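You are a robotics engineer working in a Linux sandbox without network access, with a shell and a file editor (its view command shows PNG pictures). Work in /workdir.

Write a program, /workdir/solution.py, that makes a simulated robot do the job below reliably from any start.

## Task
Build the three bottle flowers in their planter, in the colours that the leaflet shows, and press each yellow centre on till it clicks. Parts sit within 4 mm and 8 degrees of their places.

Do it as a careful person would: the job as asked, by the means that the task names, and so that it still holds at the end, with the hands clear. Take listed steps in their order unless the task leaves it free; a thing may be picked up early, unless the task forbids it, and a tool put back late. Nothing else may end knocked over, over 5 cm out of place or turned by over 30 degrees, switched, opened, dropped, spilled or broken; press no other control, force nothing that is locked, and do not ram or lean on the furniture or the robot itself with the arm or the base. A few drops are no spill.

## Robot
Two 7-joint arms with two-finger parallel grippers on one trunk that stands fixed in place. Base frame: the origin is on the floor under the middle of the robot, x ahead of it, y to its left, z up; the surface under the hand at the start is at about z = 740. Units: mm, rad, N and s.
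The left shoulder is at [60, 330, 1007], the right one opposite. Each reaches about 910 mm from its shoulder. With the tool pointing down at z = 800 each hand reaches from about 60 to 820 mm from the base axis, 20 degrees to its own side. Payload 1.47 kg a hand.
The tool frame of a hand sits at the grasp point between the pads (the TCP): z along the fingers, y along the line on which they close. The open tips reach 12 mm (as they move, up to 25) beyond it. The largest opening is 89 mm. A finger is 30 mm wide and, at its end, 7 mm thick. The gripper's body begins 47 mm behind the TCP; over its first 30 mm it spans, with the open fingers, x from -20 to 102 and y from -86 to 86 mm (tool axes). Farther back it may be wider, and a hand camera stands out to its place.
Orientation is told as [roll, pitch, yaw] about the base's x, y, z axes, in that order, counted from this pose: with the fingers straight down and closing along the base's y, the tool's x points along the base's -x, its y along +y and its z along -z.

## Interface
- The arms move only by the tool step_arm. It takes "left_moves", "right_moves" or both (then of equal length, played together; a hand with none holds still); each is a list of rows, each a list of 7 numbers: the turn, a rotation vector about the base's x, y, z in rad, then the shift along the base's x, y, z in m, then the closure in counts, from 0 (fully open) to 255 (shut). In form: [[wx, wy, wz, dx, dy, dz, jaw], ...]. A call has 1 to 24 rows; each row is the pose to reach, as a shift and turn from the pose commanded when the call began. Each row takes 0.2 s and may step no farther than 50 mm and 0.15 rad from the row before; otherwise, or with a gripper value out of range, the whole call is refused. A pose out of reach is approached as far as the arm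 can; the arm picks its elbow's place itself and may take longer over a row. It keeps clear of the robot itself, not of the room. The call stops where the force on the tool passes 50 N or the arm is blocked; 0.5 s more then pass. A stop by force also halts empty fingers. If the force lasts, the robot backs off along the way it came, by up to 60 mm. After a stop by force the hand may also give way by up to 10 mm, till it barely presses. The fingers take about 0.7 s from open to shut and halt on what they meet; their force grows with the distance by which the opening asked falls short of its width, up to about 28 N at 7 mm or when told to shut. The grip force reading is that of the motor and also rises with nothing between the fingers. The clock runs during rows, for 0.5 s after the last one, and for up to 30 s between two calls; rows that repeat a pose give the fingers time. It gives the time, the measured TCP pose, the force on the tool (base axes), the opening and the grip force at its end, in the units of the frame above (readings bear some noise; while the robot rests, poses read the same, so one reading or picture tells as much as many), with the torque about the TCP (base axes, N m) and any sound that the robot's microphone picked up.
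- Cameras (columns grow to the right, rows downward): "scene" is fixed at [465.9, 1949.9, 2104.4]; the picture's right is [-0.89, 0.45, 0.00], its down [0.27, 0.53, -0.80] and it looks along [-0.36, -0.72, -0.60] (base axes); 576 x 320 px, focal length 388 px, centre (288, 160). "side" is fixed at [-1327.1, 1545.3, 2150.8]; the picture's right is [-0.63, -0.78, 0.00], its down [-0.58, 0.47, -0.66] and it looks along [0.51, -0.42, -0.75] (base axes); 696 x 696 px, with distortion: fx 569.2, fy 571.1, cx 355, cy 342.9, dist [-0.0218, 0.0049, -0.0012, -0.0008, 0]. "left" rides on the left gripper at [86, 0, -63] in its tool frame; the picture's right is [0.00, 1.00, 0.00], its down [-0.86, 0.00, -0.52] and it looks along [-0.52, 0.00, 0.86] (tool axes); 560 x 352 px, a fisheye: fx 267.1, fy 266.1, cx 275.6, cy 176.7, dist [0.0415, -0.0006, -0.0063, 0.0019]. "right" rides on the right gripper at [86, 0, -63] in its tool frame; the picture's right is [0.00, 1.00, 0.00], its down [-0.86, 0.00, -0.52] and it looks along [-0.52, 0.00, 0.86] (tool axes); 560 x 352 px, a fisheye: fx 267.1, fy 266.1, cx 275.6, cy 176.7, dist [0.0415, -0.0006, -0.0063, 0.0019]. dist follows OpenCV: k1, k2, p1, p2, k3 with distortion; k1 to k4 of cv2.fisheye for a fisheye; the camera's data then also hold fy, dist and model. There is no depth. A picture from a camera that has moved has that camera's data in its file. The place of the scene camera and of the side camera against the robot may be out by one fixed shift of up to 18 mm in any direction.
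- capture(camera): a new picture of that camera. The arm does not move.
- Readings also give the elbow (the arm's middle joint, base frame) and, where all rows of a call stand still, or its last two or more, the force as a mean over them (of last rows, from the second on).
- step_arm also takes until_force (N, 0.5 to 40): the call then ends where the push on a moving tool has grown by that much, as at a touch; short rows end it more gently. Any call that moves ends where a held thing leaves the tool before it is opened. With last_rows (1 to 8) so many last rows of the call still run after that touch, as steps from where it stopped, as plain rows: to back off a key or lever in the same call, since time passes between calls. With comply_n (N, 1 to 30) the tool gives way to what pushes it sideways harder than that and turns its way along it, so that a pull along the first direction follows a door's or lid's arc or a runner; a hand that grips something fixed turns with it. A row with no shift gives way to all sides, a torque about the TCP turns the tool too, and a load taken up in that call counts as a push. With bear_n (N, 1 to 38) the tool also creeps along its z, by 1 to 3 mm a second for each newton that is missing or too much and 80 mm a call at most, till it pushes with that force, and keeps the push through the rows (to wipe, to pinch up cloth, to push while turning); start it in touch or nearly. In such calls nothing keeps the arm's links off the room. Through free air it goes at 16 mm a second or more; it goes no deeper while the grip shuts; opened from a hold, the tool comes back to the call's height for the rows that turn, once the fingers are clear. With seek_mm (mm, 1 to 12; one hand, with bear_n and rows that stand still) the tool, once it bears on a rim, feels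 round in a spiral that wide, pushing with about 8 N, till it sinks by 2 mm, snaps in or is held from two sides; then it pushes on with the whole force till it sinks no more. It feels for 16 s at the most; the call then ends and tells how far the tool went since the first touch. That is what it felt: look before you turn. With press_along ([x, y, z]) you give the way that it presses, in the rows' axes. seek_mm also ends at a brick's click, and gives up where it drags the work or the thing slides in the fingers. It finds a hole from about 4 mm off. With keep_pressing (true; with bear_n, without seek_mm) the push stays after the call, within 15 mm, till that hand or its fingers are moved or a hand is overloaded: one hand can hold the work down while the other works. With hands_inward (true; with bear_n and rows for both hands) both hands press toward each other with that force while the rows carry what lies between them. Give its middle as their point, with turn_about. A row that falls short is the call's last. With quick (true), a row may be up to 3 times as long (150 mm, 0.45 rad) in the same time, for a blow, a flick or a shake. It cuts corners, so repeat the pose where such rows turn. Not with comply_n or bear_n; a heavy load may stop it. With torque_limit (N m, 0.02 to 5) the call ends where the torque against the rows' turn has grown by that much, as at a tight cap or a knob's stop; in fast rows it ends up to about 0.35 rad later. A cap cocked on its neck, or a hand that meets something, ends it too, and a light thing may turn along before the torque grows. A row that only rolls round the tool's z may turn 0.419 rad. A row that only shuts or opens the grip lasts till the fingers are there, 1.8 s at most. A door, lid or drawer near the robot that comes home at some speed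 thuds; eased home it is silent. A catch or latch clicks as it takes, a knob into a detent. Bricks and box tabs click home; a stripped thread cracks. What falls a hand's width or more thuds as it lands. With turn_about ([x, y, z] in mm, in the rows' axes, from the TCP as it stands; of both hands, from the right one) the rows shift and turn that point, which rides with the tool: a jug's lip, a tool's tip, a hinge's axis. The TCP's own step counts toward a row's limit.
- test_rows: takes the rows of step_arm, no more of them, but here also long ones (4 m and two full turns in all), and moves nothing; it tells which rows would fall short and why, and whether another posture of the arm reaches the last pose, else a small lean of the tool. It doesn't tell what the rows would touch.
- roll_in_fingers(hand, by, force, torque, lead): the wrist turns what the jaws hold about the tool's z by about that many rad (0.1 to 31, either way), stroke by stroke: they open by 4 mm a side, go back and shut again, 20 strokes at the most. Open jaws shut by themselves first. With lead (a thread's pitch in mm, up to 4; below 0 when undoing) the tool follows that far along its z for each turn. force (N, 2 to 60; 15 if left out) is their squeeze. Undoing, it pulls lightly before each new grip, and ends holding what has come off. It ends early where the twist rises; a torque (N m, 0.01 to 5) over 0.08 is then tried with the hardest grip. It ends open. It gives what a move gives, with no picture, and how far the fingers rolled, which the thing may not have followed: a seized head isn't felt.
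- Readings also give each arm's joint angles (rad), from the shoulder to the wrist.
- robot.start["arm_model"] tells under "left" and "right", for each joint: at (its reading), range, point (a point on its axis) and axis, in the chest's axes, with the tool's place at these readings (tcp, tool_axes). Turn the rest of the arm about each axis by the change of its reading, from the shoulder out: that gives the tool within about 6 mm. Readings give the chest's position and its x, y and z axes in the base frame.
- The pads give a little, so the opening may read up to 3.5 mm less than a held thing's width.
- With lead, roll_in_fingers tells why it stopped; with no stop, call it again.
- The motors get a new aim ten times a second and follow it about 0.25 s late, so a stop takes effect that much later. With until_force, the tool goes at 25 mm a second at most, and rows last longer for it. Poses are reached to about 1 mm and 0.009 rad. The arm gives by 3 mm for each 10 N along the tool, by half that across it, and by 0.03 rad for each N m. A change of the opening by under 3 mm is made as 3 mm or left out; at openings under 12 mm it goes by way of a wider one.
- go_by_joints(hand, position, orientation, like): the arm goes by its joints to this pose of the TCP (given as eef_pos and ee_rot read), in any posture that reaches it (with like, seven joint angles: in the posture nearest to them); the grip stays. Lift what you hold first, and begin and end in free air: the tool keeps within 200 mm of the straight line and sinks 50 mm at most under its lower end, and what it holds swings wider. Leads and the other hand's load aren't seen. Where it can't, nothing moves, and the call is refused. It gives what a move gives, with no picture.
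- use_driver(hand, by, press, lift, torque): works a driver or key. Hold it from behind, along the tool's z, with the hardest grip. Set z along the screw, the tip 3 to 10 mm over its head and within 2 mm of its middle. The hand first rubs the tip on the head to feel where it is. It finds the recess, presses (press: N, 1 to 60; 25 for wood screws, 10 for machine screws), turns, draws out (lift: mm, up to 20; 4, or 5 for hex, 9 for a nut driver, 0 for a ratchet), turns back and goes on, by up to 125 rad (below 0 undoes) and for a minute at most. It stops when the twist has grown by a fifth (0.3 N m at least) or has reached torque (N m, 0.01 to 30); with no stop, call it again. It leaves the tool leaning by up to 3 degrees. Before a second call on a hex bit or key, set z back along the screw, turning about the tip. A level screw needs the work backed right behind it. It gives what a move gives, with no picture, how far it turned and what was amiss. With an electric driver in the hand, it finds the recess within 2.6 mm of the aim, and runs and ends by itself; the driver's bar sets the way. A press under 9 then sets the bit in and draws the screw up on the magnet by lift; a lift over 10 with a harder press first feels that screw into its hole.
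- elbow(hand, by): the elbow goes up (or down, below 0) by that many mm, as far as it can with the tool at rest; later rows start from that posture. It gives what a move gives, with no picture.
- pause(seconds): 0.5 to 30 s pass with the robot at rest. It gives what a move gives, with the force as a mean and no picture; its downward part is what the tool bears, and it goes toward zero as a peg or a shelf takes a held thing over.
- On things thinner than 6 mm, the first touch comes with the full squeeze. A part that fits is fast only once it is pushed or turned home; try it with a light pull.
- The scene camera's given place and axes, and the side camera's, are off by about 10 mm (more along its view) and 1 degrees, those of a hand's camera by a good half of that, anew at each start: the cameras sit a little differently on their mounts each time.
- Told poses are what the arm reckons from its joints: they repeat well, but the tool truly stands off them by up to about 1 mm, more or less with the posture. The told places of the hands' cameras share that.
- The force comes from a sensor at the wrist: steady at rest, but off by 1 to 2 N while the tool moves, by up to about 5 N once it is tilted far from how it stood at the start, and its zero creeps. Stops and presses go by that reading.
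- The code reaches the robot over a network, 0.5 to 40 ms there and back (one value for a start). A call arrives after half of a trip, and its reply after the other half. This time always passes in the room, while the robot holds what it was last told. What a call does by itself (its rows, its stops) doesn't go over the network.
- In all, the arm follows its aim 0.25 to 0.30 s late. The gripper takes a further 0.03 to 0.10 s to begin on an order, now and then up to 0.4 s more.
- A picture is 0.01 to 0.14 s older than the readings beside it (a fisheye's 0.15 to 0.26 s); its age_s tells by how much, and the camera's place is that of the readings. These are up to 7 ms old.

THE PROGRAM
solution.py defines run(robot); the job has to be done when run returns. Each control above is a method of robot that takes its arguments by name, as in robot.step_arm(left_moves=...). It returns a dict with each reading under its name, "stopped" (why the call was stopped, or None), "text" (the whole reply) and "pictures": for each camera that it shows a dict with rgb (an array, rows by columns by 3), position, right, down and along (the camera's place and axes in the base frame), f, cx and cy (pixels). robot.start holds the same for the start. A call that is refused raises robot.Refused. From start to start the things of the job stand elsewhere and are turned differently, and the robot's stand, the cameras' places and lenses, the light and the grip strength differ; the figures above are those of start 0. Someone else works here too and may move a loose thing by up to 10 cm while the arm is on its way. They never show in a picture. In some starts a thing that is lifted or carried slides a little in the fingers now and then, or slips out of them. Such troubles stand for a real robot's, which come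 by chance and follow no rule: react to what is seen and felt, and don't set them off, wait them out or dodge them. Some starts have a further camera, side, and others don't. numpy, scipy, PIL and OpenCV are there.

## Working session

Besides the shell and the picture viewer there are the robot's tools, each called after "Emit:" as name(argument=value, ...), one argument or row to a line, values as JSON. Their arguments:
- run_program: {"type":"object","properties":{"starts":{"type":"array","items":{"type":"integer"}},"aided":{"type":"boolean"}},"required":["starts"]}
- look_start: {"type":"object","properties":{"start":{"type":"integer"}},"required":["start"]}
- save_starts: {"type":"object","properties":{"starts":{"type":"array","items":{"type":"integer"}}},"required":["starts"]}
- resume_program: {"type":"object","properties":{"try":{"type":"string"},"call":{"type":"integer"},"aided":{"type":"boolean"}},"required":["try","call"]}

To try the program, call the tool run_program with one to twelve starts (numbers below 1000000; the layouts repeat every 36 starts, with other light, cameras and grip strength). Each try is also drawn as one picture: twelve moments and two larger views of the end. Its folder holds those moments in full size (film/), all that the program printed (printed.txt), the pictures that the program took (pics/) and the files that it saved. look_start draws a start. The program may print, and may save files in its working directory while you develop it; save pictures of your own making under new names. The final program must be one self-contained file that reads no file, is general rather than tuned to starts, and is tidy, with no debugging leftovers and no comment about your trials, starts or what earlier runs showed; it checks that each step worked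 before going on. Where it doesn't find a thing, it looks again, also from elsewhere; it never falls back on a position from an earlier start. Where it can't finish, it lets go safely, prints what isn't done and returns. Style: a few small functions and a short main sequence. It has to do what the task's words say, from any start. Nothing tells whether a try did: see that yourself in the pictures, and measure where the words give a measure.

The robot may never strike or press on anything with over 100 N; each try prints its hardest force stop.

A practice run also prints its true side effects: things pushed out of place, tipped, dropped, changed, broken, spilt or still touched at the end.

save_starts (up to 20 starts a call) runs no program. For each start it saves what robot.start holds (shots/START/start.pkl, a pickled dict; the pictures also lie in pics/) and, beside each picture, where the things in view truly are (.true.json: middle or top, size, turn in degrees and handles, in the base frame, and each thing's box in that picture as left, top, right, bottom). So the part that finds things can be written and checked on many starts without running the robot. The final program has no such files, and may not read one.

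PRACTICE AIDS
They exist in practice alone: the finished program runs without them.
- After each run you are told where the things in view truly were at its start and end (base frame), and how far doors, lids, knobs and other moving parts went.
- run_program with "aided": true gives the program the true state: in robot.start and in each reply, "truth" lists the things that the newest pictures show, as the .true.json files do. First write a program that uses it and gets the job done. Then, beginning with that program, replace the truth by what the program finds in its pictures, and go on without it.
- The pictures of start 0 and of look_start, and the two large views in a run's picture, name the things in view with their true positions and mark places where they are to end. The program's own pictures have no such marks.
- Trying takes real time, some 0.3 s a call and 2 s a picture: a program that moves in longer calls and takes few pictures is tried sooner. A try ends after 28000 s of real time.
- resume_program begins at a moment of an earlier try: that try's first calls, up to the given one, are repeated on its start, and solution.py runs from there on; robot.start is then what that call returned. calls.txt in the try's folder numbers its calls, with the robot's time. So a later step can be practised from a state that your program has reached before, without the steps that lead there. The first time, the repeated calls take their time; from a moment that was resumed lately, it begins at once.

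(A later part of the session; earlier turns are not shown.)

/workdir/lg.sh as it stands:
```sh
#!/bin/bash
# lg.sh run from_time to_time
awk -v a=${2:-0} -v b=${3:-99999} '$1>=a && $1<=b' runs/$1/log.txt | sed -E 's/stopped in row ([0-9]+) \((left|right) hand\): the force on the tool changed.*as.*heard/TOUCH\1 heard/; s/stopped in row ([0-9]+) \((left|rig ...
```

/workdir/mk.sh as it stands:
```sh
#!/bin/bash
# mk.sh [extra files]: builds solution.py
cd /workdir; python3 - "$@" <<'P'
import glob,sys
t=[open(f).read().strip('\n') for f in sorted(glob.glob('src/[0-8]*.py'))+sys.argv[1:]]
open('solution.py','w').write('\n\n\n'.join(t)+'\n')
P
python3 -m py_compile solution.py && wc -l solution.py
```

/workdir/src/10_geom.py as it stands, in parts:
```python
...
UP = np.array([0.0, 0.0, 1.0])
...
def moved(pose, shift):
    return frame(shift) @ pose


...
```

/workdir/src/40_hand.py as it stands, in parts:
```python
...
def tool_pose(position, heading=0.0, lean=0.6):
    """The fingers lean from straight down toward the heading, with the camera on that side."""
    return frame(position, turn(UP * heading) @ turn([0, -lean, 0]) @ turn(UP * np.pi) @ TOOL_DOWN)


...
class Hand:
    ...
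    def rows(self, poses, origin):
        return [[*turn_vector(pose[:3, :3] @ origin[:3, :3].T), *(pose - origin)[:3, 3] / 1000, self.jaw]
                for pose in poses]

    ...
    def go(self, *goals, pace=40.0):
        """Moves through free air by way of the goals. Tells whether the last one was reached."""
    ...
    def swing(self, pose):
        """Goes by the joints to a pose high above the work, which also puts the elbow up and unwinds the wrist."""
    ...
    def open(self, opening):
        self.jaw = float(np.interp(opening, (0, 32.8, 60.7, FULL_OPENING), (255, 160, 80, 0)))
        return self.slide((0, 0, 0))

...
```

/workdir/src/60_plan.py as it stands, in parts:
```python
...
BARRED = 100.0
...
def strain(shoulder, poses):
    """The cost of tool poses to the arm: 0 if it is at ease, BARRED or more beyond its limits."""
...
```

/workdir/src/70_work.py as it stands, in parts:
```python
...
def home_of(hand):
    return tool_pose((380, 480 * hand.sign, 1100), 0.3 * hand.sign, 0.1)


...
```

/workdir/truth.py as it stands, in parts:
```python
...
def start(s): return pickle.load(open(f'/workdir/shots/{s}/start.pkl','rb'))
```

View /workdir/runs/023_start122/film.png

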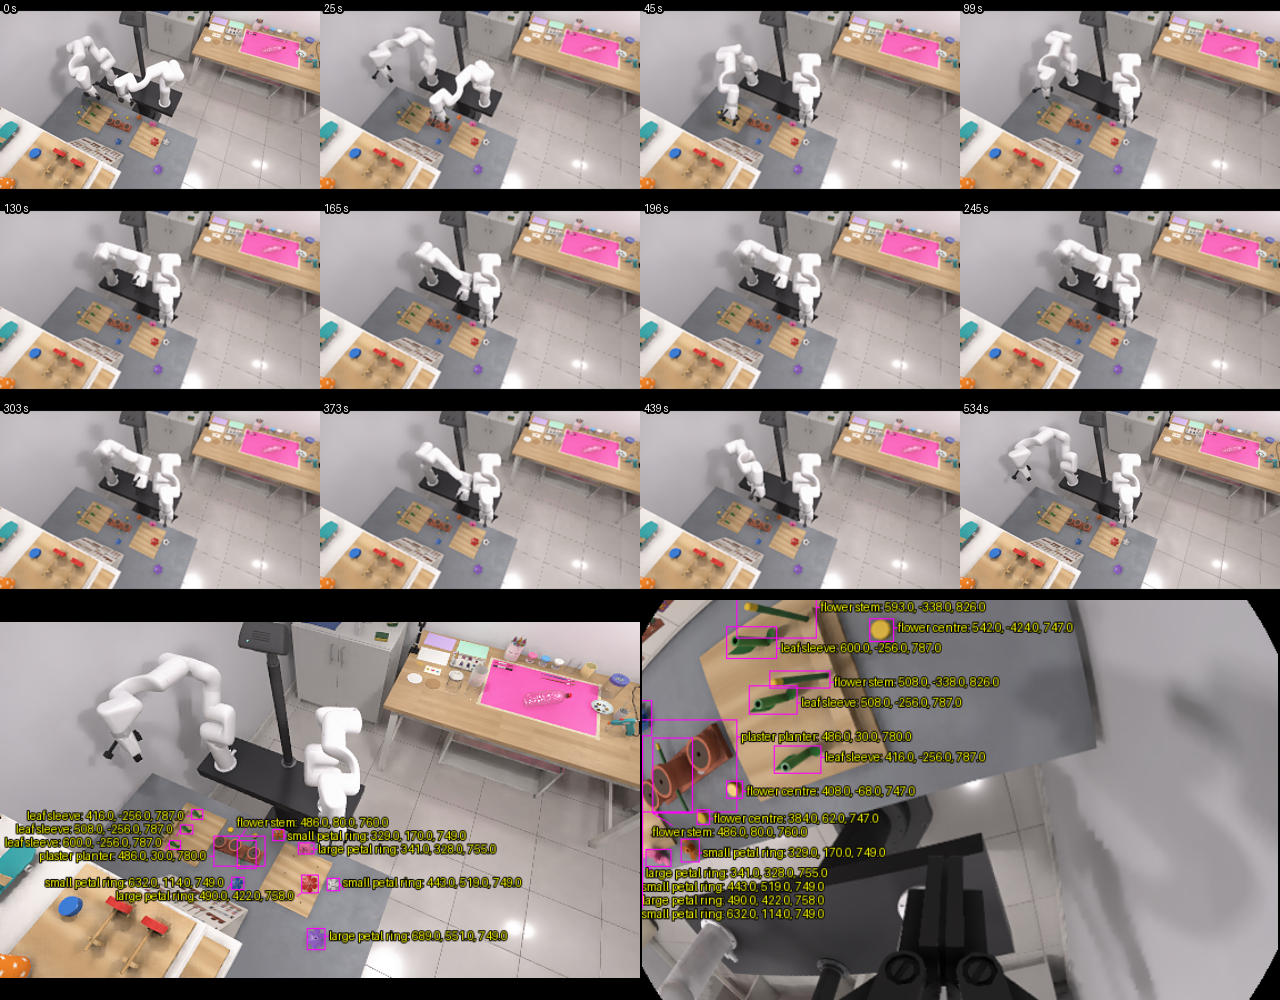

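```bash
cd /workdir; awk '$1>=123 && $1<=128' runs/023_start122/log.txt | cut -c1-250; ./lg.sh 023_start123 218 1430 | grep -v " pic " | grep -v "^ *[0-9]* [lr] \[" | head -120
```

```text
  123 . . r [392.7  72.1 983.3] h1 l20 F [-0.4 -0.3  0.1] w 0.0 elb7 j6 0.9 
  123 . . pic 17
  126 . . r [292.4 191.6 982.2] h1 l48 F [-0.8 -0.4  0.5] w 0.0 elb58 j6 1.3 
  127 . . r [292.4 191.6 981.9] h1 l48 F [-0.8 -0.4  0.4] w 0.0 elb58 j6 1.3 
 218 settle ['green', 'yellow'] [-41.9 -0.3 127.6] ax[0.3 0. -0.9] yaw 168 d [0.5 0.1 0.6] share 0.80
 218 fit ['green', 'yellow'] [-42.4 -0.4 127.] ax[0.3 0. -0.9] yaw 168 d [0. 0. 0.] share 0.76
 220 DROP green stem [351.9 -148.9 835.1] ax[0. -0.3] yaw 10
 224 SETBACK the green stem has slipped out of the fingers
 224 SETBACK the green stem has slipped out of the fingers
 224 SETBACK the green stem has slipped out of the fingers
 224 search green stem
 224 look_for green stem
 245 settle ['green', 'yellow'] [338.8 -150.9 742.3] ax[-0.9 -0.4 -0.] yaw -150 d [125.2 60.3 -3.5] share 0.80
 245 look_for green stem
 273 settle ['green', 'yellow'] [338. -151.1 743.7] ax[-0.9 -0.4 0.] yaw -180 d [123.5 60.9 -2.6] share 0.77
 273 add_next
 286 fetch green stem 1
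 289 look_for green stem
 317 settle ['green', 'yellow'] [338.5 -150.1 746.3] ax[-0.9 -0.4 0.] yaw -144 d [124.8 61.2 -1.8] share 0.75
 317 grip green stem
 335 fit ['green', 'yellow'] [109. -0. 15.7] ax[-1. -0. 0.] yaw 11 d [-0.6 -0. -6.3] share 0.93
 335 settle ['green', 'yellow'] [108.7 -0. 15.6] ax[-1. -0. 0.] yaw 11 d [-0.3 -0. -0.1] share 0.93
 335 fit ['green', 'yellow'] [109. -0. 15.7] ax[-1. -0. 0.] yaw 11 d [0. 0. 0.] share 0.93
 335 put_on 1
 335 bring 1
 352 fit ['soil', 'clay'] [390.2 -122.4 742.5] ax[0. 0.] yaw -81 d [0.3 1. 1.9] share 0.87
 352 fit ['soil', 'dark'] [390.1 -122.4 822.6] ax[0. 0.] yaw -81 d [-0.1 -0. 0.1] share 0.92
 352 thread 18
 375 SETBACK the arm did not get there
 375 SETBACK the arm did not get there
 375 SETBACK the arm did not get there
 375 put_aside
 388 let_go
 391 search green stem
 391 look_for green stem
 407 settle ['green', 'yellow'] [406.6 101.4 754.] ax[0.6 0.8 0.] yaw 70 d [0. -0.5 0.2] share 0.84
 407 look_for green stem
 428 settle ['green', 'yellow'] [407.2 102.2 755.3] ax[0.6 0.8 0.] yaw 59 d [0.2 0.4 0.6] share 0.76
 428 add_next
 428 fetch green stem 1
 433 look_for green stem
 446 settle ['green', 'yellow'] [406.7 101.7 754.8] ax[0.6 0.8 0.] yaw 66 d [-0. -0.4 0.8] share 0.84
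 446 grip green stem
 462 fit ['green', 'yellow'] [-122.4 -0.5 88.] ax[0.9 -0. -0.4] yaw -170 d [-0.2 0.4 0.4] share 0.64
 462 settle ['green', 'yellow'] [-122.6 -0.5 88.] ax[0.9 -0. -0.4] yaw -170 d [-0.2 -0. 0.1] share 0.67
 462 fit ['green', 'yellow'] [-122.4 -0.5 88.] ax[0.9 -0. -0.4] yaw -170 d [0. 0. 0.] share 0.66
 462 put_on 1
 462 bring 1
 483 fit ['soil', 'clay'] [390.2 -122.4 742.6] ax[0. 0.] yaw -81 d [-0. -0. 0.] share 0.88
 483 fit ['soil', 'dark'] [390.1 -122.5 822.6] ax[0. 0.] yaw -81 d [-0.1 -0. 0.] share 0.93
 483 thread 18
 520 SETBACK the arm did not get there
 520 SETBACK the arm did not get there
 520 SETBACK the arm did not get there
 520 put_aside
 531 let_go
 534 search green stem
 534 look_for green stem
 551 settle ['green', 'yellow'] [407.1 100.5 753.9] ax[0.6 0.8 0.] yaw 38 d [0.7 0.7 -0.9] share 0.86
 551 look_for green stem
 572 settle ['green', 'yellow'] [407.1 100.5 754.3] ax[0.6 0.8 0.] yaw 66 d [-0.2 -0.3 0.4] share 0.84
 572 add_next
 572 fetch green stem 1
 578 look_for green stem
 591 settle ['green', 'yellow'] [407. 100.4 754.3] ax[0.6 0.8 0.] yaw 32 d [0.5 0.5 0.6] share 0.85
 591 grip green stem
 607 fit ['green', 'yellow'] [147.7 -0.5 -4.8] ax[-1. 0. 0.2] yaw -24 d [0.9 -0.1 -6.8] share 0.00
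 607 settle ['green', 'yellow'] [146.7 -0.3 2.] ax[-1. 0. 0.1] yaw -24 d [0. 0. 0.] share 0.00
 607 fit ['green', 'yellow'] [146.7 -0.3 2.] ax[-1. 0. 0.1] yaw -24 d [0. 0. 0.] share 0.69
 607 put_on 1
 607 bring 1
 623 fit ['soil', 'clay'] [390.2 -122.3 742.5] ax[0. 0.] yaw -81 d [0. 0.1 -0.] share 0.86
 623 fit ['soil', 'dark'] [390.2 -122.4 822.6] ax[0. 0.] yaw -81 d [0. -0. 0.] share 0.90
 623 thread 18
 666 SETBACK the arm did not get there
 666 SETBACK the arm did not get there
 666 SETBACK the arm did not get there
 666 put_aside
 681 let_go
 684 search green stem
 684 look_for green stem
 700 settle ['green', 'yellow'] [403.9 96.4 754.4] ax[0.6 0.8 0.] yaw 55 d [0.1 -0.1 -0.4] share 0.81
 700 look_for green stem
 723 settle ['green', 'yellow'] [404. 96.7 754.4] ax[0.6 0.8 0.] yaw 71 d [0. 0. 0.6] share 0.80
 723 add_next
 723 fetch green stem 1
 729 look_for green stem
 741 settle ['green', 'yellow'] [403.9 96.6 755.] ax[0.6 0.8 0.] yaw 57 d [0.3 0.1 0.4] share 0.77
 741 grip green stem
 756 fit ['green', 'yellow'] [-140. 0.1 44.7] ax[1. -0. -0.2] yaw -179 d [-0.2 -0.1 0.8] share 0.77
 756 settle ['green', 'yellow'] [-140. 0.1 44.7] ax[1. -0. -0.2] yaw -179 d [-0. 0. 0.] share 0.77
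 756 fit ['green', 'yellow'] [-140. 0.1 44.7] ax[1. -0. -0.2] yaw -179 d [0. 0. 0.] share 0.77
 756 put_on 1
 756 bring 1
 777 fit ['soil', 'clay'] [390.1 -122.3 742.5] ax[0. 0.] yaw -81 d [-0.1 0. -0.] share 0.82
 777 fit ['soil', 'dark'] [390. -122.3 822.6] ax[0. 0.] yaw -81 d [-0. 0.1 0.1] share 0.85
 777 thread 18
 804 SETBACK the arm did not get there
 804 SETBACK the arm did not get there
 804 SETBACK the arm did not get there
 804 put_aside
 816 let_go
 820 search green stem
 820 look_for green stem
 835 settle ['green', 'yellow'] [407.4 102.6 753.9] ax[0.6 0.8 0.] yaw 43 d [0.6 0.5 -0.6] share 0.85
 835 look_for green stem
 857 settle ['green', 'yellow'] [407.4 102.5 754.5] ax[0.6 0.8 0.] yaw 56 d [-0. 0.1 0.5] share 0.83
 857 add_next
 857 fetch green stem 1
 864 look_for green stem
 876 settle ['green', 'yellow'] [407.5 102.6 754.3] ax[0.6 0.8 0.] yaw 66 d [0.1 -0.4 0.6] share 0.83
 876 grip green stem
 892 fit ['green', 'yellow'] [109.5 -0.1 15.9] ax[-1. 0. 0.] yaw 10 d [-0.5 -0.7 -6.3] share 0.94
 892 settle ['green', 'yellow'] [109.4 -0.1 15.7] ax[-1. 0. 0.] yaw 10 d [-0. 0. -0.2] share 0.94
 892 fit ['green', 'yellow'] [109.5 -0.1 15.9] ax[-1. 0. 0.] yaw 10 d [0. 0. 0.] share 0.94
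 892 put_on 1
 892 bring 1
 916 fit ['soil', 'clay'] [390.1 -122.5 742.3] ax[0. 0.] yaw -81 d [0.1 -0.2 -0.2] share 0.87
 916 fit ['soil', 'dark'] [390.1 -122.5 822.2] ax[0. 0.] yaw -81 d [-0. -0. -0.1] share 0.91
 916 thread 18
 940 SETBACK the arm did not get there
 940 SETBACK the arm did not get there
 940 SETBACK the arm did not get there
 940 put_aside
```

View /workdir/runs/023_start123/film.png

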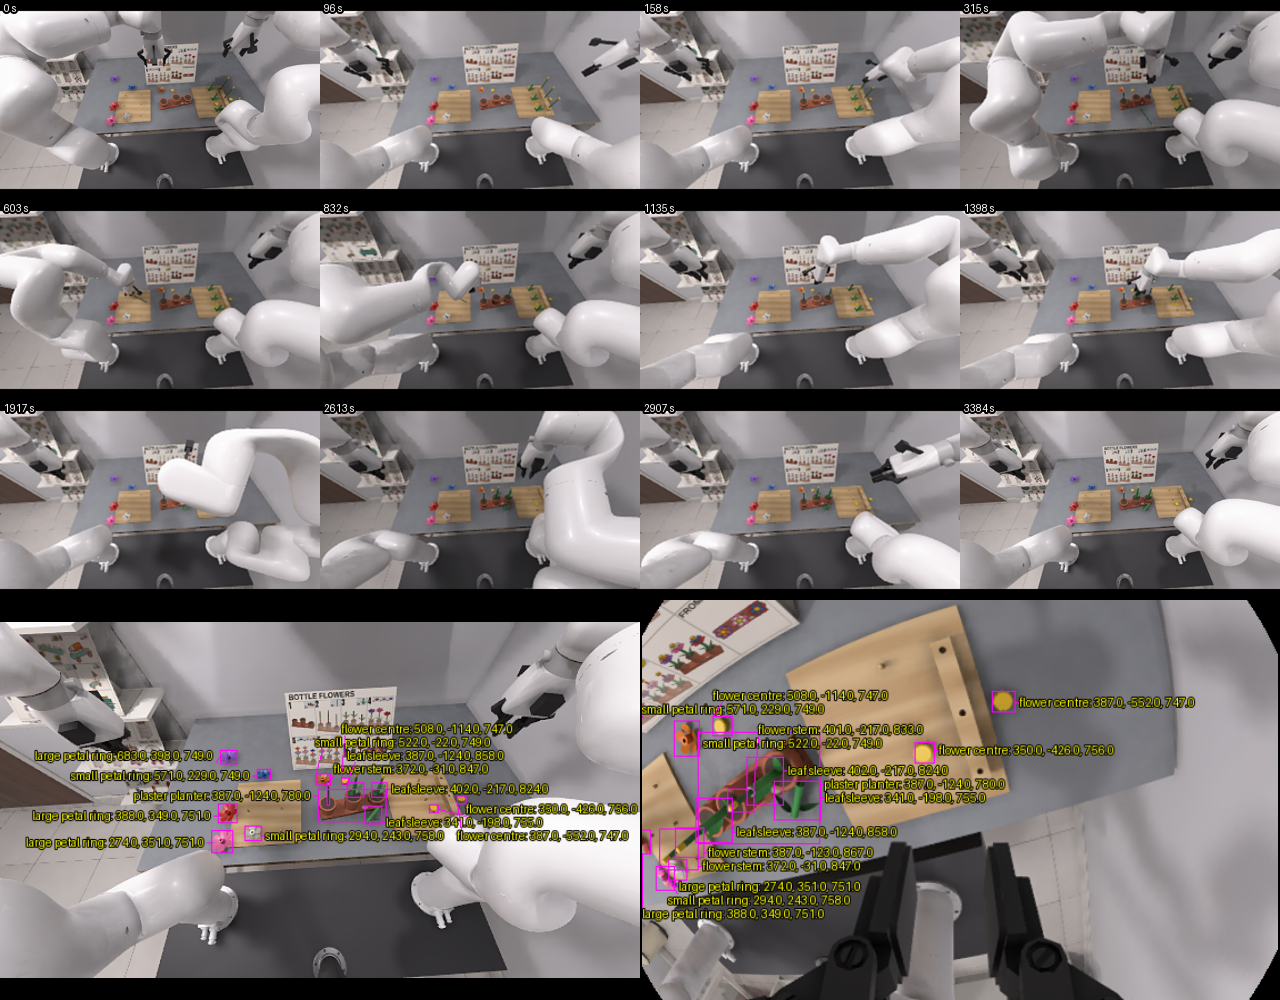

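```bash
cd /workdir; awk '$1>=350 && $1<=376' runs/023_start123/log.txt | sed -E 's/(\. )+//' | cut -c1-230; cat src/35_arm.py
```

```text
  350 l [307.5 -36.1 906.1] h-8 l49 F [-0.1 -0.2 -0.5] w 7.9 elb16 j6 0.7 
  352 l [307.4 -35.9 895.6] h-8 l49 F [ 0.3 -0.2 -0.4] w 7.9 elb12 j6 0.7 
  352 pic 44
  352 fit ['soil', 'clay'] [ 390.2 -122.4  742.5] ax[0. 0.] yaw -81 d [0.3 1.  1.9] share 0.87
  352 fit ['soil', 'dark'] [ 390.1 -122.4  822.6] ax[0. 0.] yaw -81 d [-0.1 -0.   0.1] share 0.92
  352 thread 18
  354 l [315.6 -48.3 943. ] h-27 l31 F [ 0.   0.  -0.9] w 7.9 elb5 j6 0.5 
  356 l [333.1 -71.9 942.5] h-64 l6 F [-0.1 -0.2 -0.3] w 7.9 elb6 j6 1.2 
  358 l [350.  -97.5 943.5] h-101 l42 F [-0.1  0.1 -0.1] w 7.9 elb14 j6 1.9 
  359 l [ 358.5 -110.3  943.3] h-119 l61 F [ 0.  -0.1 -0.4] w 7.9 elb16 j6 1.9 
  360 l [ 358.5 -110.3  943.3] h-119 l61 F [ 0.3 -0.1 -0.2] w 7.9 elb16 j6 1.9 
  362 l [ 339.7  -29.9 1118.9] h-119 l61 F [ 0.1 -0.1 -0.1] w 7.9 elb12 j6 2.1 
  364 l [ 329.1   14.9 1200.8] h-119 l61 F [ 0.3  0.1 -0.7] w 7.9 elb7 j6 2.2 
  366 l [ 373.1 -131.8 1200.3] h-151 l92 F [ 0.2 -0.5 -0.2] w 7.9 elb1 j6 1.9 
  367 l [ 373.2 -131.3 1192.3] h-151 l92 F [ 0.5 -0.2 -0.5] w 7.9 elb2 j6 1.9 
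  368 l [ 373.2 -131.3 1192.2] h-151 l92 F [ 0.2 -0.2 -0.4] w 7.9 elb1 j6 1.9 
  370 l [ 372.8 -131.2 1199.5] h-151 l92 F [ 0.3  0.  -0.2] w 7.9 elb1 j6 1.9 
  370 l [ 372.8 -131.2 1199.7] h-151 l92 F [ 0.4 -0.4 -0.5] w 7.9 elb1 j6 1.9 
  372 l [ 373.1 -131.3 1192.5] h-151 l92 F [ 0.3 -0.6 -0.1] w 7.9 elb2 j6 1.9 
  373 l [ 373.  -131.4 1192.6] h-151 l92 F [ 0.5 -0.4 -0.4] w 7.9 elb1 j6 1.9 
  374 l [ 373.2 -132.  1200. ] h-151 l92 F [ 0.  -0.2 -0.4] w 7.9 elb1 j6 1.9 
  375 l [ 373.2 -131.9 1200.1] h-151 l92 F [ 0.3 -0.2 -0.5] w 7.9 elb1 j6 1.9 
  375 SETBACK the arm did not get there
  375 SETBACK the arm did not get there
  375 SETBACK the arm did not get there
  375 put_aside
# ---------------------------------------------------------------- the arm, with its elbow up

UPPER_ARM, FOREARM, FARTHEST = 297.7, 351.2, 640.0


def dot(first, second):
    return (first * second).sum(-1, keepdims=True)


def posture(shoulder, poses):
    """The seven joint angles for tool poses (any leading shape), with the places of the wrist and the elbow."""
    tool_x, tool_z = poses[..., :3, 0], poses[..., :3, 2]
    flange = poses[..., :3, 3] - 247 * tool_z
    offset = unit((flange - shoulder) * (1, 1, 0))
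    for _ in range(6):
        wrist = flange - 76 * offset
        ahead = unit(wrist - shoulder)
        above = unit(UP - ahead * ahead[..., 2:])
        span = np.linalg.norm(wrist - shoulder, axis=-1, keepdims=True)
        rise, fall = (np.arccos(np.clip((a * a + span * span - b * b) / (2 * a * span), -1, 1))
                      for a, b in ((UPPER_ARM, FOREARM), (FOREARM, UPPER_ARM)))
        forearm = ahead * np.cos(fall + 0.222) - above * np.sin(fall + 0.222)
        offset = unit(offset + unit(forearm - tool_z * dot(forearm, tool_z)))
    sideways, sign = np.cross(above, ahead), np.sign(shoulder[1])
    angles = [-sign * np.arctan2(ahead[..., 1:2], ahead[..., :1]), np.arccos(ahead[..., 2:]) - rise - 0.177, 0 * span,
              rise + fall + 0.4, -sign * np.arctan2(dot(tool_z, sideways), dot(tool_z, np.cross(sideways, forearm))),
              np.arccos(dot(forearm, tool_z)),
              sign * np.arctan2(dot(np.cross(tool_x, offset), tool_z), dot(offset, tool_x))]
    elbow = shoulder + UPPER_ARM * (ahead * np.cos(rise) + above * np.sin(rise))
    return np.concatenate(angles, -1), wrist, elbow
```

```bash
cd /workdir; ./lg.sh 023_start123 1430 2100 | grep -v " pic " | grep -v "^ *[0-9]* [lr] \[" | grep -v "look_for\|search" | head -70
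```

```text
 1430 DROP green sleeve [388.8 -162.6 939.8] ax[-0. 0.1] yaw -56
 1434 SETBACK the green sleeve has slipped out of the fingers
 1434 SETBACK the green sleeve has slipped out of the fingers
 1434 SETBACK the green sleeve has slipped out of the fingers
 1458 settle ['green'] [313.9 -173.9 747.2] ax[0.8 -0.6 0.2] yaw 63 d [-30. 26.2 2.2] share 0.55
 1497 settle ['green'] [314.3 -174.2 747.] ax[0.7 -0.6 0.2] yaw 65 d [-26.6 23. 2.] share 0.55
 1497 adjust green sleeve 1
 1497 sits green sleeve
 1497 settle ['green'] [386.5 -124.4 820.3] ax[0. -0.] yaw -56 d [-0.3 0.1 -0.5] share 0.97
 1497 add_next
 1497 fetch green sleeve 0
 1510 inspect green sleeve
 1520 settle ['green'] [482.8 -413.5 750.2] ax[0.1 -0.2] yaw -90 d [-1. -0.7 2.5] share 0.81
 1520 fit ['green'] [482.8 -413.5 750.2] ax[0.1 -0.2] yaw -90 d [0. 0. 0.] share 0.82
 1520 grip green sleeve
 1530 fit ['green'] [-16.3 -0.1 85.7] ax[0.2 0. -1.] yaw 157 d [-2.4 -0. 0.6] share 0.82
 1530 settle ['green'] [-16.5 -0.1 85.9] ax[0.2 0. -1.] yaw 156 d [-0.1 0. 0.2] share 0.82
 1530 fit ['green'] [-16.3 -0.1 85.7] ax[0.2 0. -1.] yaw 157 d [0. 0. 0.] share 0.82
 1530 put_on 0
 1530 bring 0
 1535 settle ['green'] [-16.5 -0. 85.3] ax[0.2 0. -1.] yaw 156 d [-0.1 0.1 -0.4] share 0.66
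 1535 fit ['green'] [-16.3 -0.1 85.7] ax[0.2 0. -1.] yaw 157 d [0. 0. 0.] share 0.62
 1537 settle ['green'] [-15.3 -0.1 84.8] ax[0.2 0. -1.] yaw 158 d [1. 0. -0.9] share 0.62
 1537 fit ['green'] [-16.3 -0.1 85.7] ax[0.2 0. -1.] yaw 157 d [0. 0. 0.] share 0.57
 1537 fit ['soil', 'clay'] [388.1 -124.6 740.7] ax[0. 0.] yaw -81 d [1.3 -0.1 -0.] share 0.80
 1537 fit ['yellow'] [402. -217.5 757.] ax[0. 0.] yaw -81 d [-0.6 -0. 0.3] share 0.93
 1537 thread 18
 1540 settle ['green'] [-21.9 -0.2 96.3] ax[0.2 0. -1.] yaw 156 d [-5.6 -0.1 10.7] share 0.55
 1540 fit ['green'] [-16.3 -0.1 85.7] ax[0.2 0. -1.] yaw 157 d [0. 0. 0.] share 0.50
 1547 lower
 1556 let_go
 1560 adjust green sleeve 0
 1560 sits green sleeve
 1560 settle ['green'] [403.5 -218.5 787.4] ax[-0. -0.] yaw -55 d [0.9 -1.1 0.6] share 0.61
 1560 add_next
 1560 rearrange green sleeve
 1560 drag green sleeve
 1592 SETBACK the green sleeve had to be set right first
 1627 settle ['green'] [314.3 -173.8 746.4] ax[0.7 -0.6 0.2] yaw 65 d [-27.4 23.4 1.4] share 0.66
 1673 settle ['green'] [314. -174.5 746.4] ax[0.7 -0.6 0.2] yaw 64 d [-26.2 21.1 1.4] share 0.63
 1673 add_next
 1673 rearrange green sleeve
 1673 drag green sleeve
 1721 SETBACK the green sleeve had to be set right first
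 1758 settle ['green'] [313.4 -174.9 746.6] ax[0.7 -0.7 0.2] yaw 63 d [-27.2 24.2 1.6] share 0.63
 1802 settle ['green'] [313.6 -175.8 746.6] ax[0.7 -0.7 0.2] yaw 62 d [-26. 21.9 1.6] share 0.66
 1802 add_next
 1802 rearrange green sleeve
 1802 drag green sleeve
 1844 SETBACK the green sleeve had to be set right first
 1881 settle ['green'] [313.5 -174.9 747.] ax[0.7 -0.7 0.2] yaw 63 d [-27.2 24.3 2.] share 0.62
 1927 settle ['green'] [313.5 -175.8 746.8] ax[0.7 -0.7 0.2] yaw 63 d [-25.8 21.6 1.8] share 0.63
 1927 add_next
 1927 rearrange green sleeve
 1927 drag green sleeve
 1966 SETBACK the green sleeve had to be set right first
 2005 settle ['green'] [313.6 -174.6 746.1] ax[0.7 -0.7 0.2] yaw 63 d [-27.7 24.8 1.1] share 0.62
 2051 settle ['green'] [313.8 -175.5 746.4] ax[0.7 -0.7 0.2] yaw 62 d [-25.9 21.9 1.4] share 0.64
 2051 add_next
 2051 rearrange green sleeve
 2051 drag green sleeve
```

```bash
cd /workdir; ./lg.sh 023_start123 1560 1725 | grep -v " pic " | head -70; ./lg.sh 023_start120 480 760 | grep -v " pic " | grep -v "^ *[0-9]* [lr] \[" | head -60
```

```text
 1560 r [402. -216.7 968.] h-31 l12 F [0.4 -0.3 -1.1] w 26.6 
 1560 adjust green sleeve 0
 1560 sits green sleeve
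 1560 settle ['green'] [403.5 -218.5 787.4] ax[-0. -0.] yaw -55 d [0.9 -1.1 0.6] share 0.61
 1560 add_next
 1560 rearrange green sleeve
 1560 drag green sleeve
 1565 r [401.8 -216.5 1082.8] h-31 l12 F [0.5 -0.3 -1.] w 26.6 
 1567 r [393.5 -310.7 1099.6] h-26 l9 F [0.7 -0.1 -0.9] w 26.6 
 1568 r [394.5 -310.7 1099.3] h-26 l9 F [0.6 -0.5 -1.1] w 26.6 
 1570 r [379.2 -479.6 1100.7] h-17 l6 F [0.4 0.1 -0.7] w 26.6 
 1571 r [379.4 -479.7 1100.1] h-17 l6 F [0. 0.2 -1.] w 26.6 
 1572 l [379.9 480.2 1099.9] h17 l6 F [0.2 -1.1 -0.4] w 0.0 
 1575 l [358.3 225.3 1099.7] h32 l17 F [-0.4 -0.5 -0.3] w 0.0 
 1576 l [358.2 225.3 1099.7] h32 l17 F [0. -0.6 -0.3] w 0.0 
 1578 l [338.2 -9.9 1099.7] h46 l28 F [0.1 -0.8 -0.4] w 0.0 
 1580 l [330.4 -163.2 1009.1] h54 l34 F [0.1 -0.7 -0.1] w 0.0 
 1582 l [341.1 -199.6 809.2] h54 l34 F [0. -0.7 -0.2] w 0.0 
 1585 l [340.6 -200.5 793.5] h54 l34 F [-0.2 -0.1 0.7] w 0.0 TOUCH
 1586 l [340.6 -200.7 793.1] h54 l34 F [-0.1 0.3 3.] w 0.0 
 1589 l [301.7 -177.4 791.3] h54 l34 F [0.3 -0.9 -0.4] w 0.0 
 1592 l [302.1 -177.5 840.9] h54 l34 F [0.1 -0.8 -0.6] w 0.0 
 1592 SETBACK the green sleeve had to be set right first
 1592 search green sleeve
 1594 l [297.4 -155.9 1081.6] h54 l34 F [0.6 -0.7 -1.] w 0.0 
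 1596 l [325.2 64.4 1100.6] h42 l25 F [0.6 -1. 0.] w 0.0 
 1598 l [325.6 64.2 1100.3] h42 l25 F [0.1 -1. -0.5] w 0.0 
 1600 l [361. 341.8 1100.] h25 l12 F [0.1 -0.2 -0.7] w 0.0 
 1601 l [361.3 341.1 1099.6] h25 l12 F [0.1 -0.9 -0.3] w 0.0 
 1602 l [379.7 480. 1100.9] h17 l6 F [0.1 -1.1 -0.3] w 0.0 
 1604 l [379.7 479.6 1100.6] h17 l6 F [0. -0.8 -0.4] w 0.0 
 1604 look_for green sleeve
 1607 r [334.8 -236.5 1100.2] h-14 l6 F [0.5 -0.2 -0.8] w 26.6 
 1610 r [324.6 -179.5 989.] h-14 l6 F [0.4 -0.2 -0.7] w 26.6 
 1613 r [250.1 -123.9 988.1] h32 l6 F [0.6 -0.2 -0.6] w 26.6 
 1614 r [210.1 -93.7 977.6] h55 l5 F [0.4 -0.2 -0.7] w 26.6 
 1616 r [210.4 -94.7 966.7] h55 l5 F [0.3 -0.3 -0.4] w 26.6 
 1618 r [210.2 -93.9 1047.2] h55 l6 F [0.2 -0.3 -0.3] w 26.6 
 1620 r [210.1 -94.6 1183.] h55 l6 F [0.3 -0.6 -0.8] w 26.6 
 1621 r [210.1 -94.2 1199.3] h55 l5 F [0.6 -0.4 -0.9] w 26.6 
 1624 r [270.7 -325.7 1200.2] h78 l49 F [0.4 -0.2 -0.8] w 26.6 
 1626 r [269.6 -326.1 1030.2] h78 l49 F [0.3 0.1 -0.5] w 26.6 
 1627 r [269.7 -326.1 935.9] h78 l49 F [0.4 -0.5 -0.7] w 26.6 
 1627 settle ['green'] [314.3 -173.8 746.4] ax[0.7 -0.6 0.2] yaw 65 d [-27.4 23.4 1.4] share 0.66
 1627 look_for green sleeve
 1641 r [269.7 -325.8 1142.2] h78 l49 F [0.4 -0.5 -0.9] w 26.6 
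 1642 r [269.5 -325.6 1199.9] h78 l49 F [0.4 -0.3 -1.] w 26.6 
 1646 r [323.6 -188.8 1200.1] h-21 l6 F [0.4 -0.8 -0.8] w 26.6 
 1648 r [322.6 -189.3 1106.6] h-21 l6 F [0.4 -0.8 -1.] w 26.6 
 1649 r [322.3 -188.8 921.5] h-21 l6 F [0.2 -0.6 -0.5] w 26.6 
 1651 r [322.6 -189. 864.6] h-21 l6 F [0.3 -0.5 -0.5] w 26.6 
 1653 r [302.5 -138.1 889.3] h-21 l31 F [0. -0.8 -0.6] w 26.6 
 1654 r [302.6 -137.9 889.4] h-21 l30 F [0.2 -0.8 -0.5] w 26.6 
 1656 r [286.4 -102.8 849.2] h-21 l49 F [0.6 -0.6 -0.8] w 26.6 
 1657 r [287. -103. 809.2] h-21 l49 F [0.2 -0.4 -0.6] w 26.6 
 1660 r [286.1 -102.5 1002.5] h-21 l49 F [0.2 -0.6 -0.6] w 26.6 
 1662 r [286.4 -102.2 1001.7] h-21 l49 F [0.8 -0.6 -0.9] w 26.6 
 1663 r [287.3 -103.7 1146.2] h-21 l49 F [0.3 -0.3 -0.6] w 26.6 
 1664 r [287.3 -102.8 1199.8] h-21 l49 F [0.3 -0.8 -0.6] w 26.6 
 1669 r [259. -311.5 1200.3] h94 l49 F [0.5 -0.3 -0.7] w 26.6 
 1671 r [259.8 -312. 1027.4] h94 l49 F [0.8 -0.3 -0.5] w 26.6 
 1673 r [259. -312.3 854.8] h94 l49 F [0.6 -0.4 -0.6] w 26.6 
 1673 settle ['green'] [314. -174.5 746.4] ax[0.7 -0.6 0.2] yaw 64 d [-26.2 21.1 1.4] share 0.63
 1673 add_next
 1673 rearrange green sleeve
 1673 drag green sleeve
 1690 r [259.5 -311.7 1083.] h94 l49 F [0.2 -0.7 -0.5] w 26.6 
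 1692 r [298.6 -366. 1100.7] h58 l35 F [0.4 -0.5 -0.8] w 26.6 
 1694 r [348.8 -435.3 1100.5] h12 l17 F [0.5 -0.7 -0.5] w 26.6 
 1695 r [348.4 -435.2 1100.1] h12 l17 F [0.5 -0.5 -0.6] w 26.6 
 483 DROP pink large ring [496.6 -66. 973.3] ax[-0. 0.3] yaw -40
 487 SETBACK the pink large ring has slipped out of the fingers
 487 SETBACK the pink large ring has slipped out of the fingers
 487 SETBACK the pink large ring has slipped out of the fingers
 487 search pink large ring
 487 look_for pink large ring
 499 settle ['pink'] [474.4 -57. 738.4] ax[-13. 2.8] yaw 15 d [4.7 -0.8 -6.7] share 0.85
 499 look_for pink large ring
 523 settle ['pink'] [468.8 -55.8 762.9] ax[0.2 -0.1 -1.] yaw 139 d [-5.2 0.7 17.8] share 0.87
 523 adjust red large ring 0
 523 sits red large ring
 523 settle ['red'] [508.4 -206.7 862.7] ax[0. 0.] yaw -100 d [0. 0. 0.] share 0.00
 537 settle ['red'] [507. -208. 860.9] ax[0.1 0.1] yaw -101 d [-1.5 -1.3 -1.8] share 0.90
 537 adjust green sleeve 1
 537 sits green sleeve
 537 settle ['green'] [524.8 -115.3 829.6] ax[0. -0.] yaw -81 d [1.5 -0.1 9.] share 0.80
 543 settle ['green'] [523.7 -114.3 819.1] ax[0. -0.] yaw -85 d [0.3 0.9 -1.5] share 0.75
 554 settle ['green'] [523.5 -114.2 819.3] ax[0.2 0.] yaw -86 d [0.1 1.1 -1.3] share 0.80
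 554 grip green sleeve
 568 lower
 570 let_go
 574 sits green sleeve
 574 settle ['green'] [523.6 -115.2 821.4] ax[-0.1 0.1] yaw -76 d [0.3 0. 0.8] share 0.73
 574 adjust green sleeve 2
 574 sits green sleeve
 574 settle ['green'] [541. -22.8 800.2] ax[0.1 -0.] yaw -75 d [0.8 0. -0.3] share 0.68
 574 add_next
 582 fetch purple large ring 2
 584 inspect purple large ring
 594 settle ['purple'] [767.4 258.6 740.9] ax[-0.1 -0.2] yaw -11 d [0.2 -0.1 0.2] share 0.92
 594 fit ['purple'] [767.4 258.6 740.9] ax[-0.1 -0.2] yaw -11 d [0. 0. 0.] share 0.91
 594 grip purple large ring
 603 fit ['purple'] [-10.8 0. 34.8] ax[0.3 -0. -1.] yaw 156 d [-0.4 0.3 0.3] share 0.89
 603 settle ['purple'] [-10.9 0.1 34.8] ax[0.3 -0. -1.] yaw 156 d [-0. 0. 0.] share 0.88
 603 fit ['purple'] [-10.8 0. 34.8] ax[0.3 -0. -1.] yaw 156 d [0. 0. 0.] share 0.89
 603 put_on 2
 603 bring 2
 609 settle ['purple'] [-11.3 0. 34.9] ax[0.3 0. -0.9] yaw 157 d [-0.5 -0. 0.1] share 0.89
 609 fit ['purple'] [-10.8 0. 34.8] ax[0.3 -0. -1.] yaw 156 d [0. 0. 0.] share 0.87
 611 settle ['purple'] [-11.1 -0. 34.9] ax[0.3 -0. -1.] yaw 156 d [-0.2 -0.1 0.1] share 0.89
 611 fit ['purple'] [-10.8 0. 34.8] ax[0.3 -0. -1.] yaw 156 d [0. 0. 0.] share 0.88
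 611 fit ['yellow'] [541.3 -21.8 771.1] ax[0. 0.] yaw -100 d [1.1 1. 0.5] share 0.85
 611 thread 18
 613 settle ['purple'] [-11. 0. 34.9] ax[0.3 -0. -1.] yaw 155 d [-0.2 -0. 0.1] share 0.89
 613 fit ['purple'] [-10.8 0. 34.8] ax[0.3 -0. -1.] yaw 156 d [0. 0. 0.] share 0.88
 620 lower
 625 let_go
 629 adjust purple large ring 2
 629 sits purple large ring
 629 settle ['purple'] [541.2 -22.2 876.1] ax[-0.1 -0.] yaw -41 d [-0.2 -0.4 -0.9] share 0.94
 629 add_next
 629 rearrange pink large ring
 629 fetch pink large ring
 633 look_for pink large ring
 649 settle ['pink'] [469.8 -56. 763.5] ax[0.2 -0.1 -1.] yaw 140 d [-3.6 1.5 18.4] share 0.84
 649 grip pink large ring
 669 SETBACK the pink large ring has slipped out of the fingers
 669 SETBACK the pink large ring has slipped out of the fingers
 669 SETBACK the pink large ring has slipped out of the fingers
 669 search pink large ring
```

View /workdir/runs/023_start120/film.png

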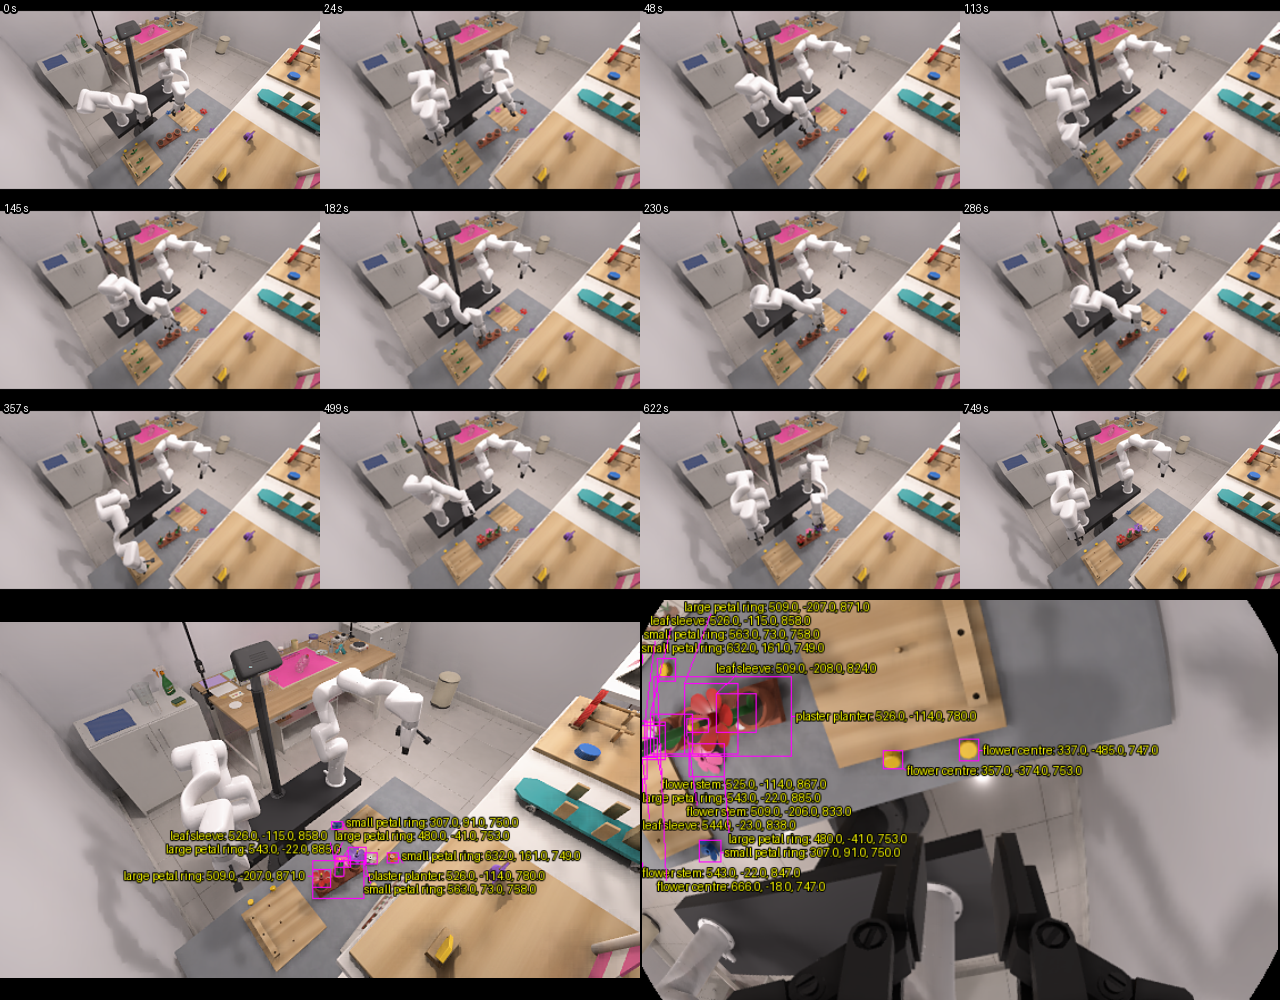

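```bash
cd /workdir
cat > exp/e5.py <<'E'
import pickle
def run(robot):
    hands=[Hand(robot,'left'),Hand(robot,'right')]
    print({k:[j['range'] for j in v['joints']] if 'joints' in v else list(v) for k,v in robot.start['arm_model'].items() if isinstance(v,dict)})
    for hand in hands:
        hand.go(moved(hand.pose, UP * (1100 - hand.pose[2, 3]))); hand.swing(home_of(hand)); hand.open(30)
    rng=np.random.default_rng(int(abs(robot.start['left_eef_pos'][0])*10)); out=[]
    while len(out)<900:
        hand=hands[len(out)%2]
        pose=tool_pose((rng.uniform(180,750),hand.sign*rng.uniform(-340,560),rng.uniform(770,1100)),rng.uniform(-np.pi,np.pi),rng.uniform(-.5,1.6))
        if strain(hand.shoulder,pose)>=BARRED: continue
        path=np.array(hand.path(hand.pose,pose,40)); st=strain(hand.shoulder,path)
        if st.max()>=BARRED: continue
        idx=np.unique(np.round(np.linspace(0,len(path)-1,20)).astype(int)); path=path[idx]
        try: text=robot.test_rows(**{hand.side+'_moves':np.array(hand.rows(path,hand.pose)).tolist()})['text']
        except robot.Refused as e: text='REFUSED '+str(e)
        out.append((hand.side,path,text))
    pickle.dump(out,open('map.pkl','wb'))
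E
./mk.sh exp/e5.py
```

```text
1732 solution.py
```

Emit:
run_program(
  starts=[122,123],
  aided=true,
)

```text
start 122: the program ran to its end; ended at 48 s after 906 calls; force stops 0; side effects: none; picture: runs/024_start122/film.png
truly, at the start (base frame, mm): plaster planter middle [486.0, 30.0, 780.0], turned -85.0 degrees; flower stem middle [423.0, -338.0, 826.0], turned -90.0 degrees; leaf sleeve middle [416.0, -256.0, 787.0], turned -90.0 degrees; large petal ring middle [689.0, 551.0, 749.0], turned 75.0 degrees; small petal ring middle [329.0, 170.0, 749.0], turned 84.0 degrees; flower stem middle [508.0, -338.0, 826.0], turned -90.0 degrees; leaf sleeve middle [508.0, -256.0, 787.0], turned -90.0 degrees; large petal ring middle [341.0, 328.0, 755.0], turned -64.0 degrees; small petal ring middle [443.0, 519.0, 749.0], turned -177.0 degrees; flower stem middle [593.0, -338.0, 826.0], turned -90.0 degrees; leaf sleeve middle [600.0, -256.0, 787.0], turned -90.0 degrees; large petal ring middle [490.0, 422.0, 758.0], turned -90.0 degrees; small petal ring middle [632.0, 114.0, 749.0], turned 63.0 degrees; flower centre middle [384.0, 62.0, 747.0], turned 11.0 degrees; flower centre middle [408.0, -68.0, 747.0], turned -65.0 degrees; flower centre middle [542.0, -424.0, 747.0], turned 13.0 degrees
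truly, at the end (base frame, mm): plaster planter middle [486.0, 30.0, 780.0], turned -85.0 degrees; flower stem middle [423.0, -338.0, 826.0], turned -90.0 degrees; leaf sleeve middle [416.0, -256.0, 787.0], turned -90.0 degrees; large petal ring middle [689.0, 551.0, 749.0], turned 75.0 degrees; small petal ring middle [329.0, 170.0, 749.0], turned 84.0 degrees; flower stem middle [508.0, -338.0, 826.0], turned -90.0 degrees; leaf sleeve middle [508.0, -256.0, 787.0], turned -90.0 degrees; large petal ring middle [341.0, 328.0, 755.0], turned -64.0 degrees; small petal ring middle [443.0, 519.0, 749.0], turned -177.0 degrees; flower stem middle [593.0, -338.0, 826.0], turned -90.0 degrees; leaf sleeve middle [600.0, -256.0, 787.0], turned -90.0 degrees; large petal ring middle [490.0, 422.0, 758.0], turned -90.0 degrees; small petal ring middle [632.0, 114.0, 749.0], turned 63.0 degrees; flower centre middle [384.0, 62.0, 747.0], turned 11.0 degrees; flower centre middle [408.0, -68.0, 747.0], turned -65.0 degrees; flower centre middle [542.0, -424.0, 747.0], turned 13.0 degrees
{'left': ['at', 'range', 'point', 'axis', 'slides', 'tcp', 'tool_axes'], 'right': ['at', 'range', 'point', 'axis', 'slides', 'tcp', 'tool_axes']}

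start 123: the program ran to its end; ended at 44 s after 906 calls; force stops 0; side effects: none; picture: runs/024_start123/film.png
truly, at the start (base frame, mm): plaster planter middle [390.0, -122.0, 780.0], turned -81.0 degrees; flower stem middle [305.0, -495.0, 826.0], turned -90.0 degrees; leaf sleeve middle [298.0, -413.0, 787.0], turned -90.0 degrees; large petal ring middle [683.0, 398.0, 749.0], turned -51.0 degrees; small petal ring middle [522.0, -22.0, 749.0], turned -92.0 degrees; flower stem middle [390.0, -495.0, 826.0], turned -90.0 degrees; leaf sleeve middle [390.0, -413.0, 787.0], turned -90.0 degrees; large petal ring middle [274.0, 350.0, 751.0], turned 125.0 degrees; small petal ring middle [294.0, 243.0, 758.0], turned 12.0 degrees; flower stem middle [475.0, -495.0, 826.0], turned -90.0 degrees; leaf sleeve middle [482.0, -413.0, 787.0], turned -90.0 degrees; large petal ring middle [389.0, 349.0, 751.0], turned -93.0 degrees; small petal ring middle [571.0, 229.0, 749.0], turned -11.0 degrees; flower centre middle [350.0, -426.0, 756.0], turned -16.0 degrees; flower centre middle [508.0, -114.0, 747.0], turned -71.0 degrees; flower centre middle [387.0, -552.0, 747.0], turned 100.0 degrees
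truly, at the end (base frame, mm): plaster planter middle [390.0, -122.0, 780.0], turned -81.0 degrees; flower stem middle [305.0, -495.0, 826.0], turned -90.0 degrees; leaf sleeve middle [298.0, -413.0, 787.0], turned -90.0 degrees; large petal ring middle [683.0, 398.0, 749.0], turned -51.0 degrees; small petal ring middle [522.0, -22.0, 749.0], turned -92.0 degrees; flower stem middle [390.0, -495.0, 826.0], turned -90.0 degrees; leaf sleeve middle [390.0, -413.0, 787.0], turned -90.0 degrees; large petal ring middle [274.0, 350.0, 751.0], turned 125.0 degrees; small petal ring middle [294.0, 243.0, 758.0], turned 12.0 degrees; flower stem middle [475.0, -495.0, 826.0], turned -90.0 degrees; leaf sleeve middle [482.0, -413.0, 787.0], turned -90.0 degrees; large petal ring middle [389.0, 349.0, 751.0], turned -93.0 degrees; small petal ring middle [571.0, 229.0, 749.0], turned -11.0 degrees; flower centre middle [350.0, -426.0, 756.0], turned -16.0 degrees; flower centre middle [508.0, -114.0, 747.0], turned -71.0 degrees; flower centre middle [387.0, -552.0, 747.0], turned 100.0 degrees
{'left': ['at', 'range', 'point', 'axis', 'slides', 'tcp', 'tool_axes'], 'right': ['at', 'range', 'point', 'axis', 'slides', 'tcp', 'tool_axes']}
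```

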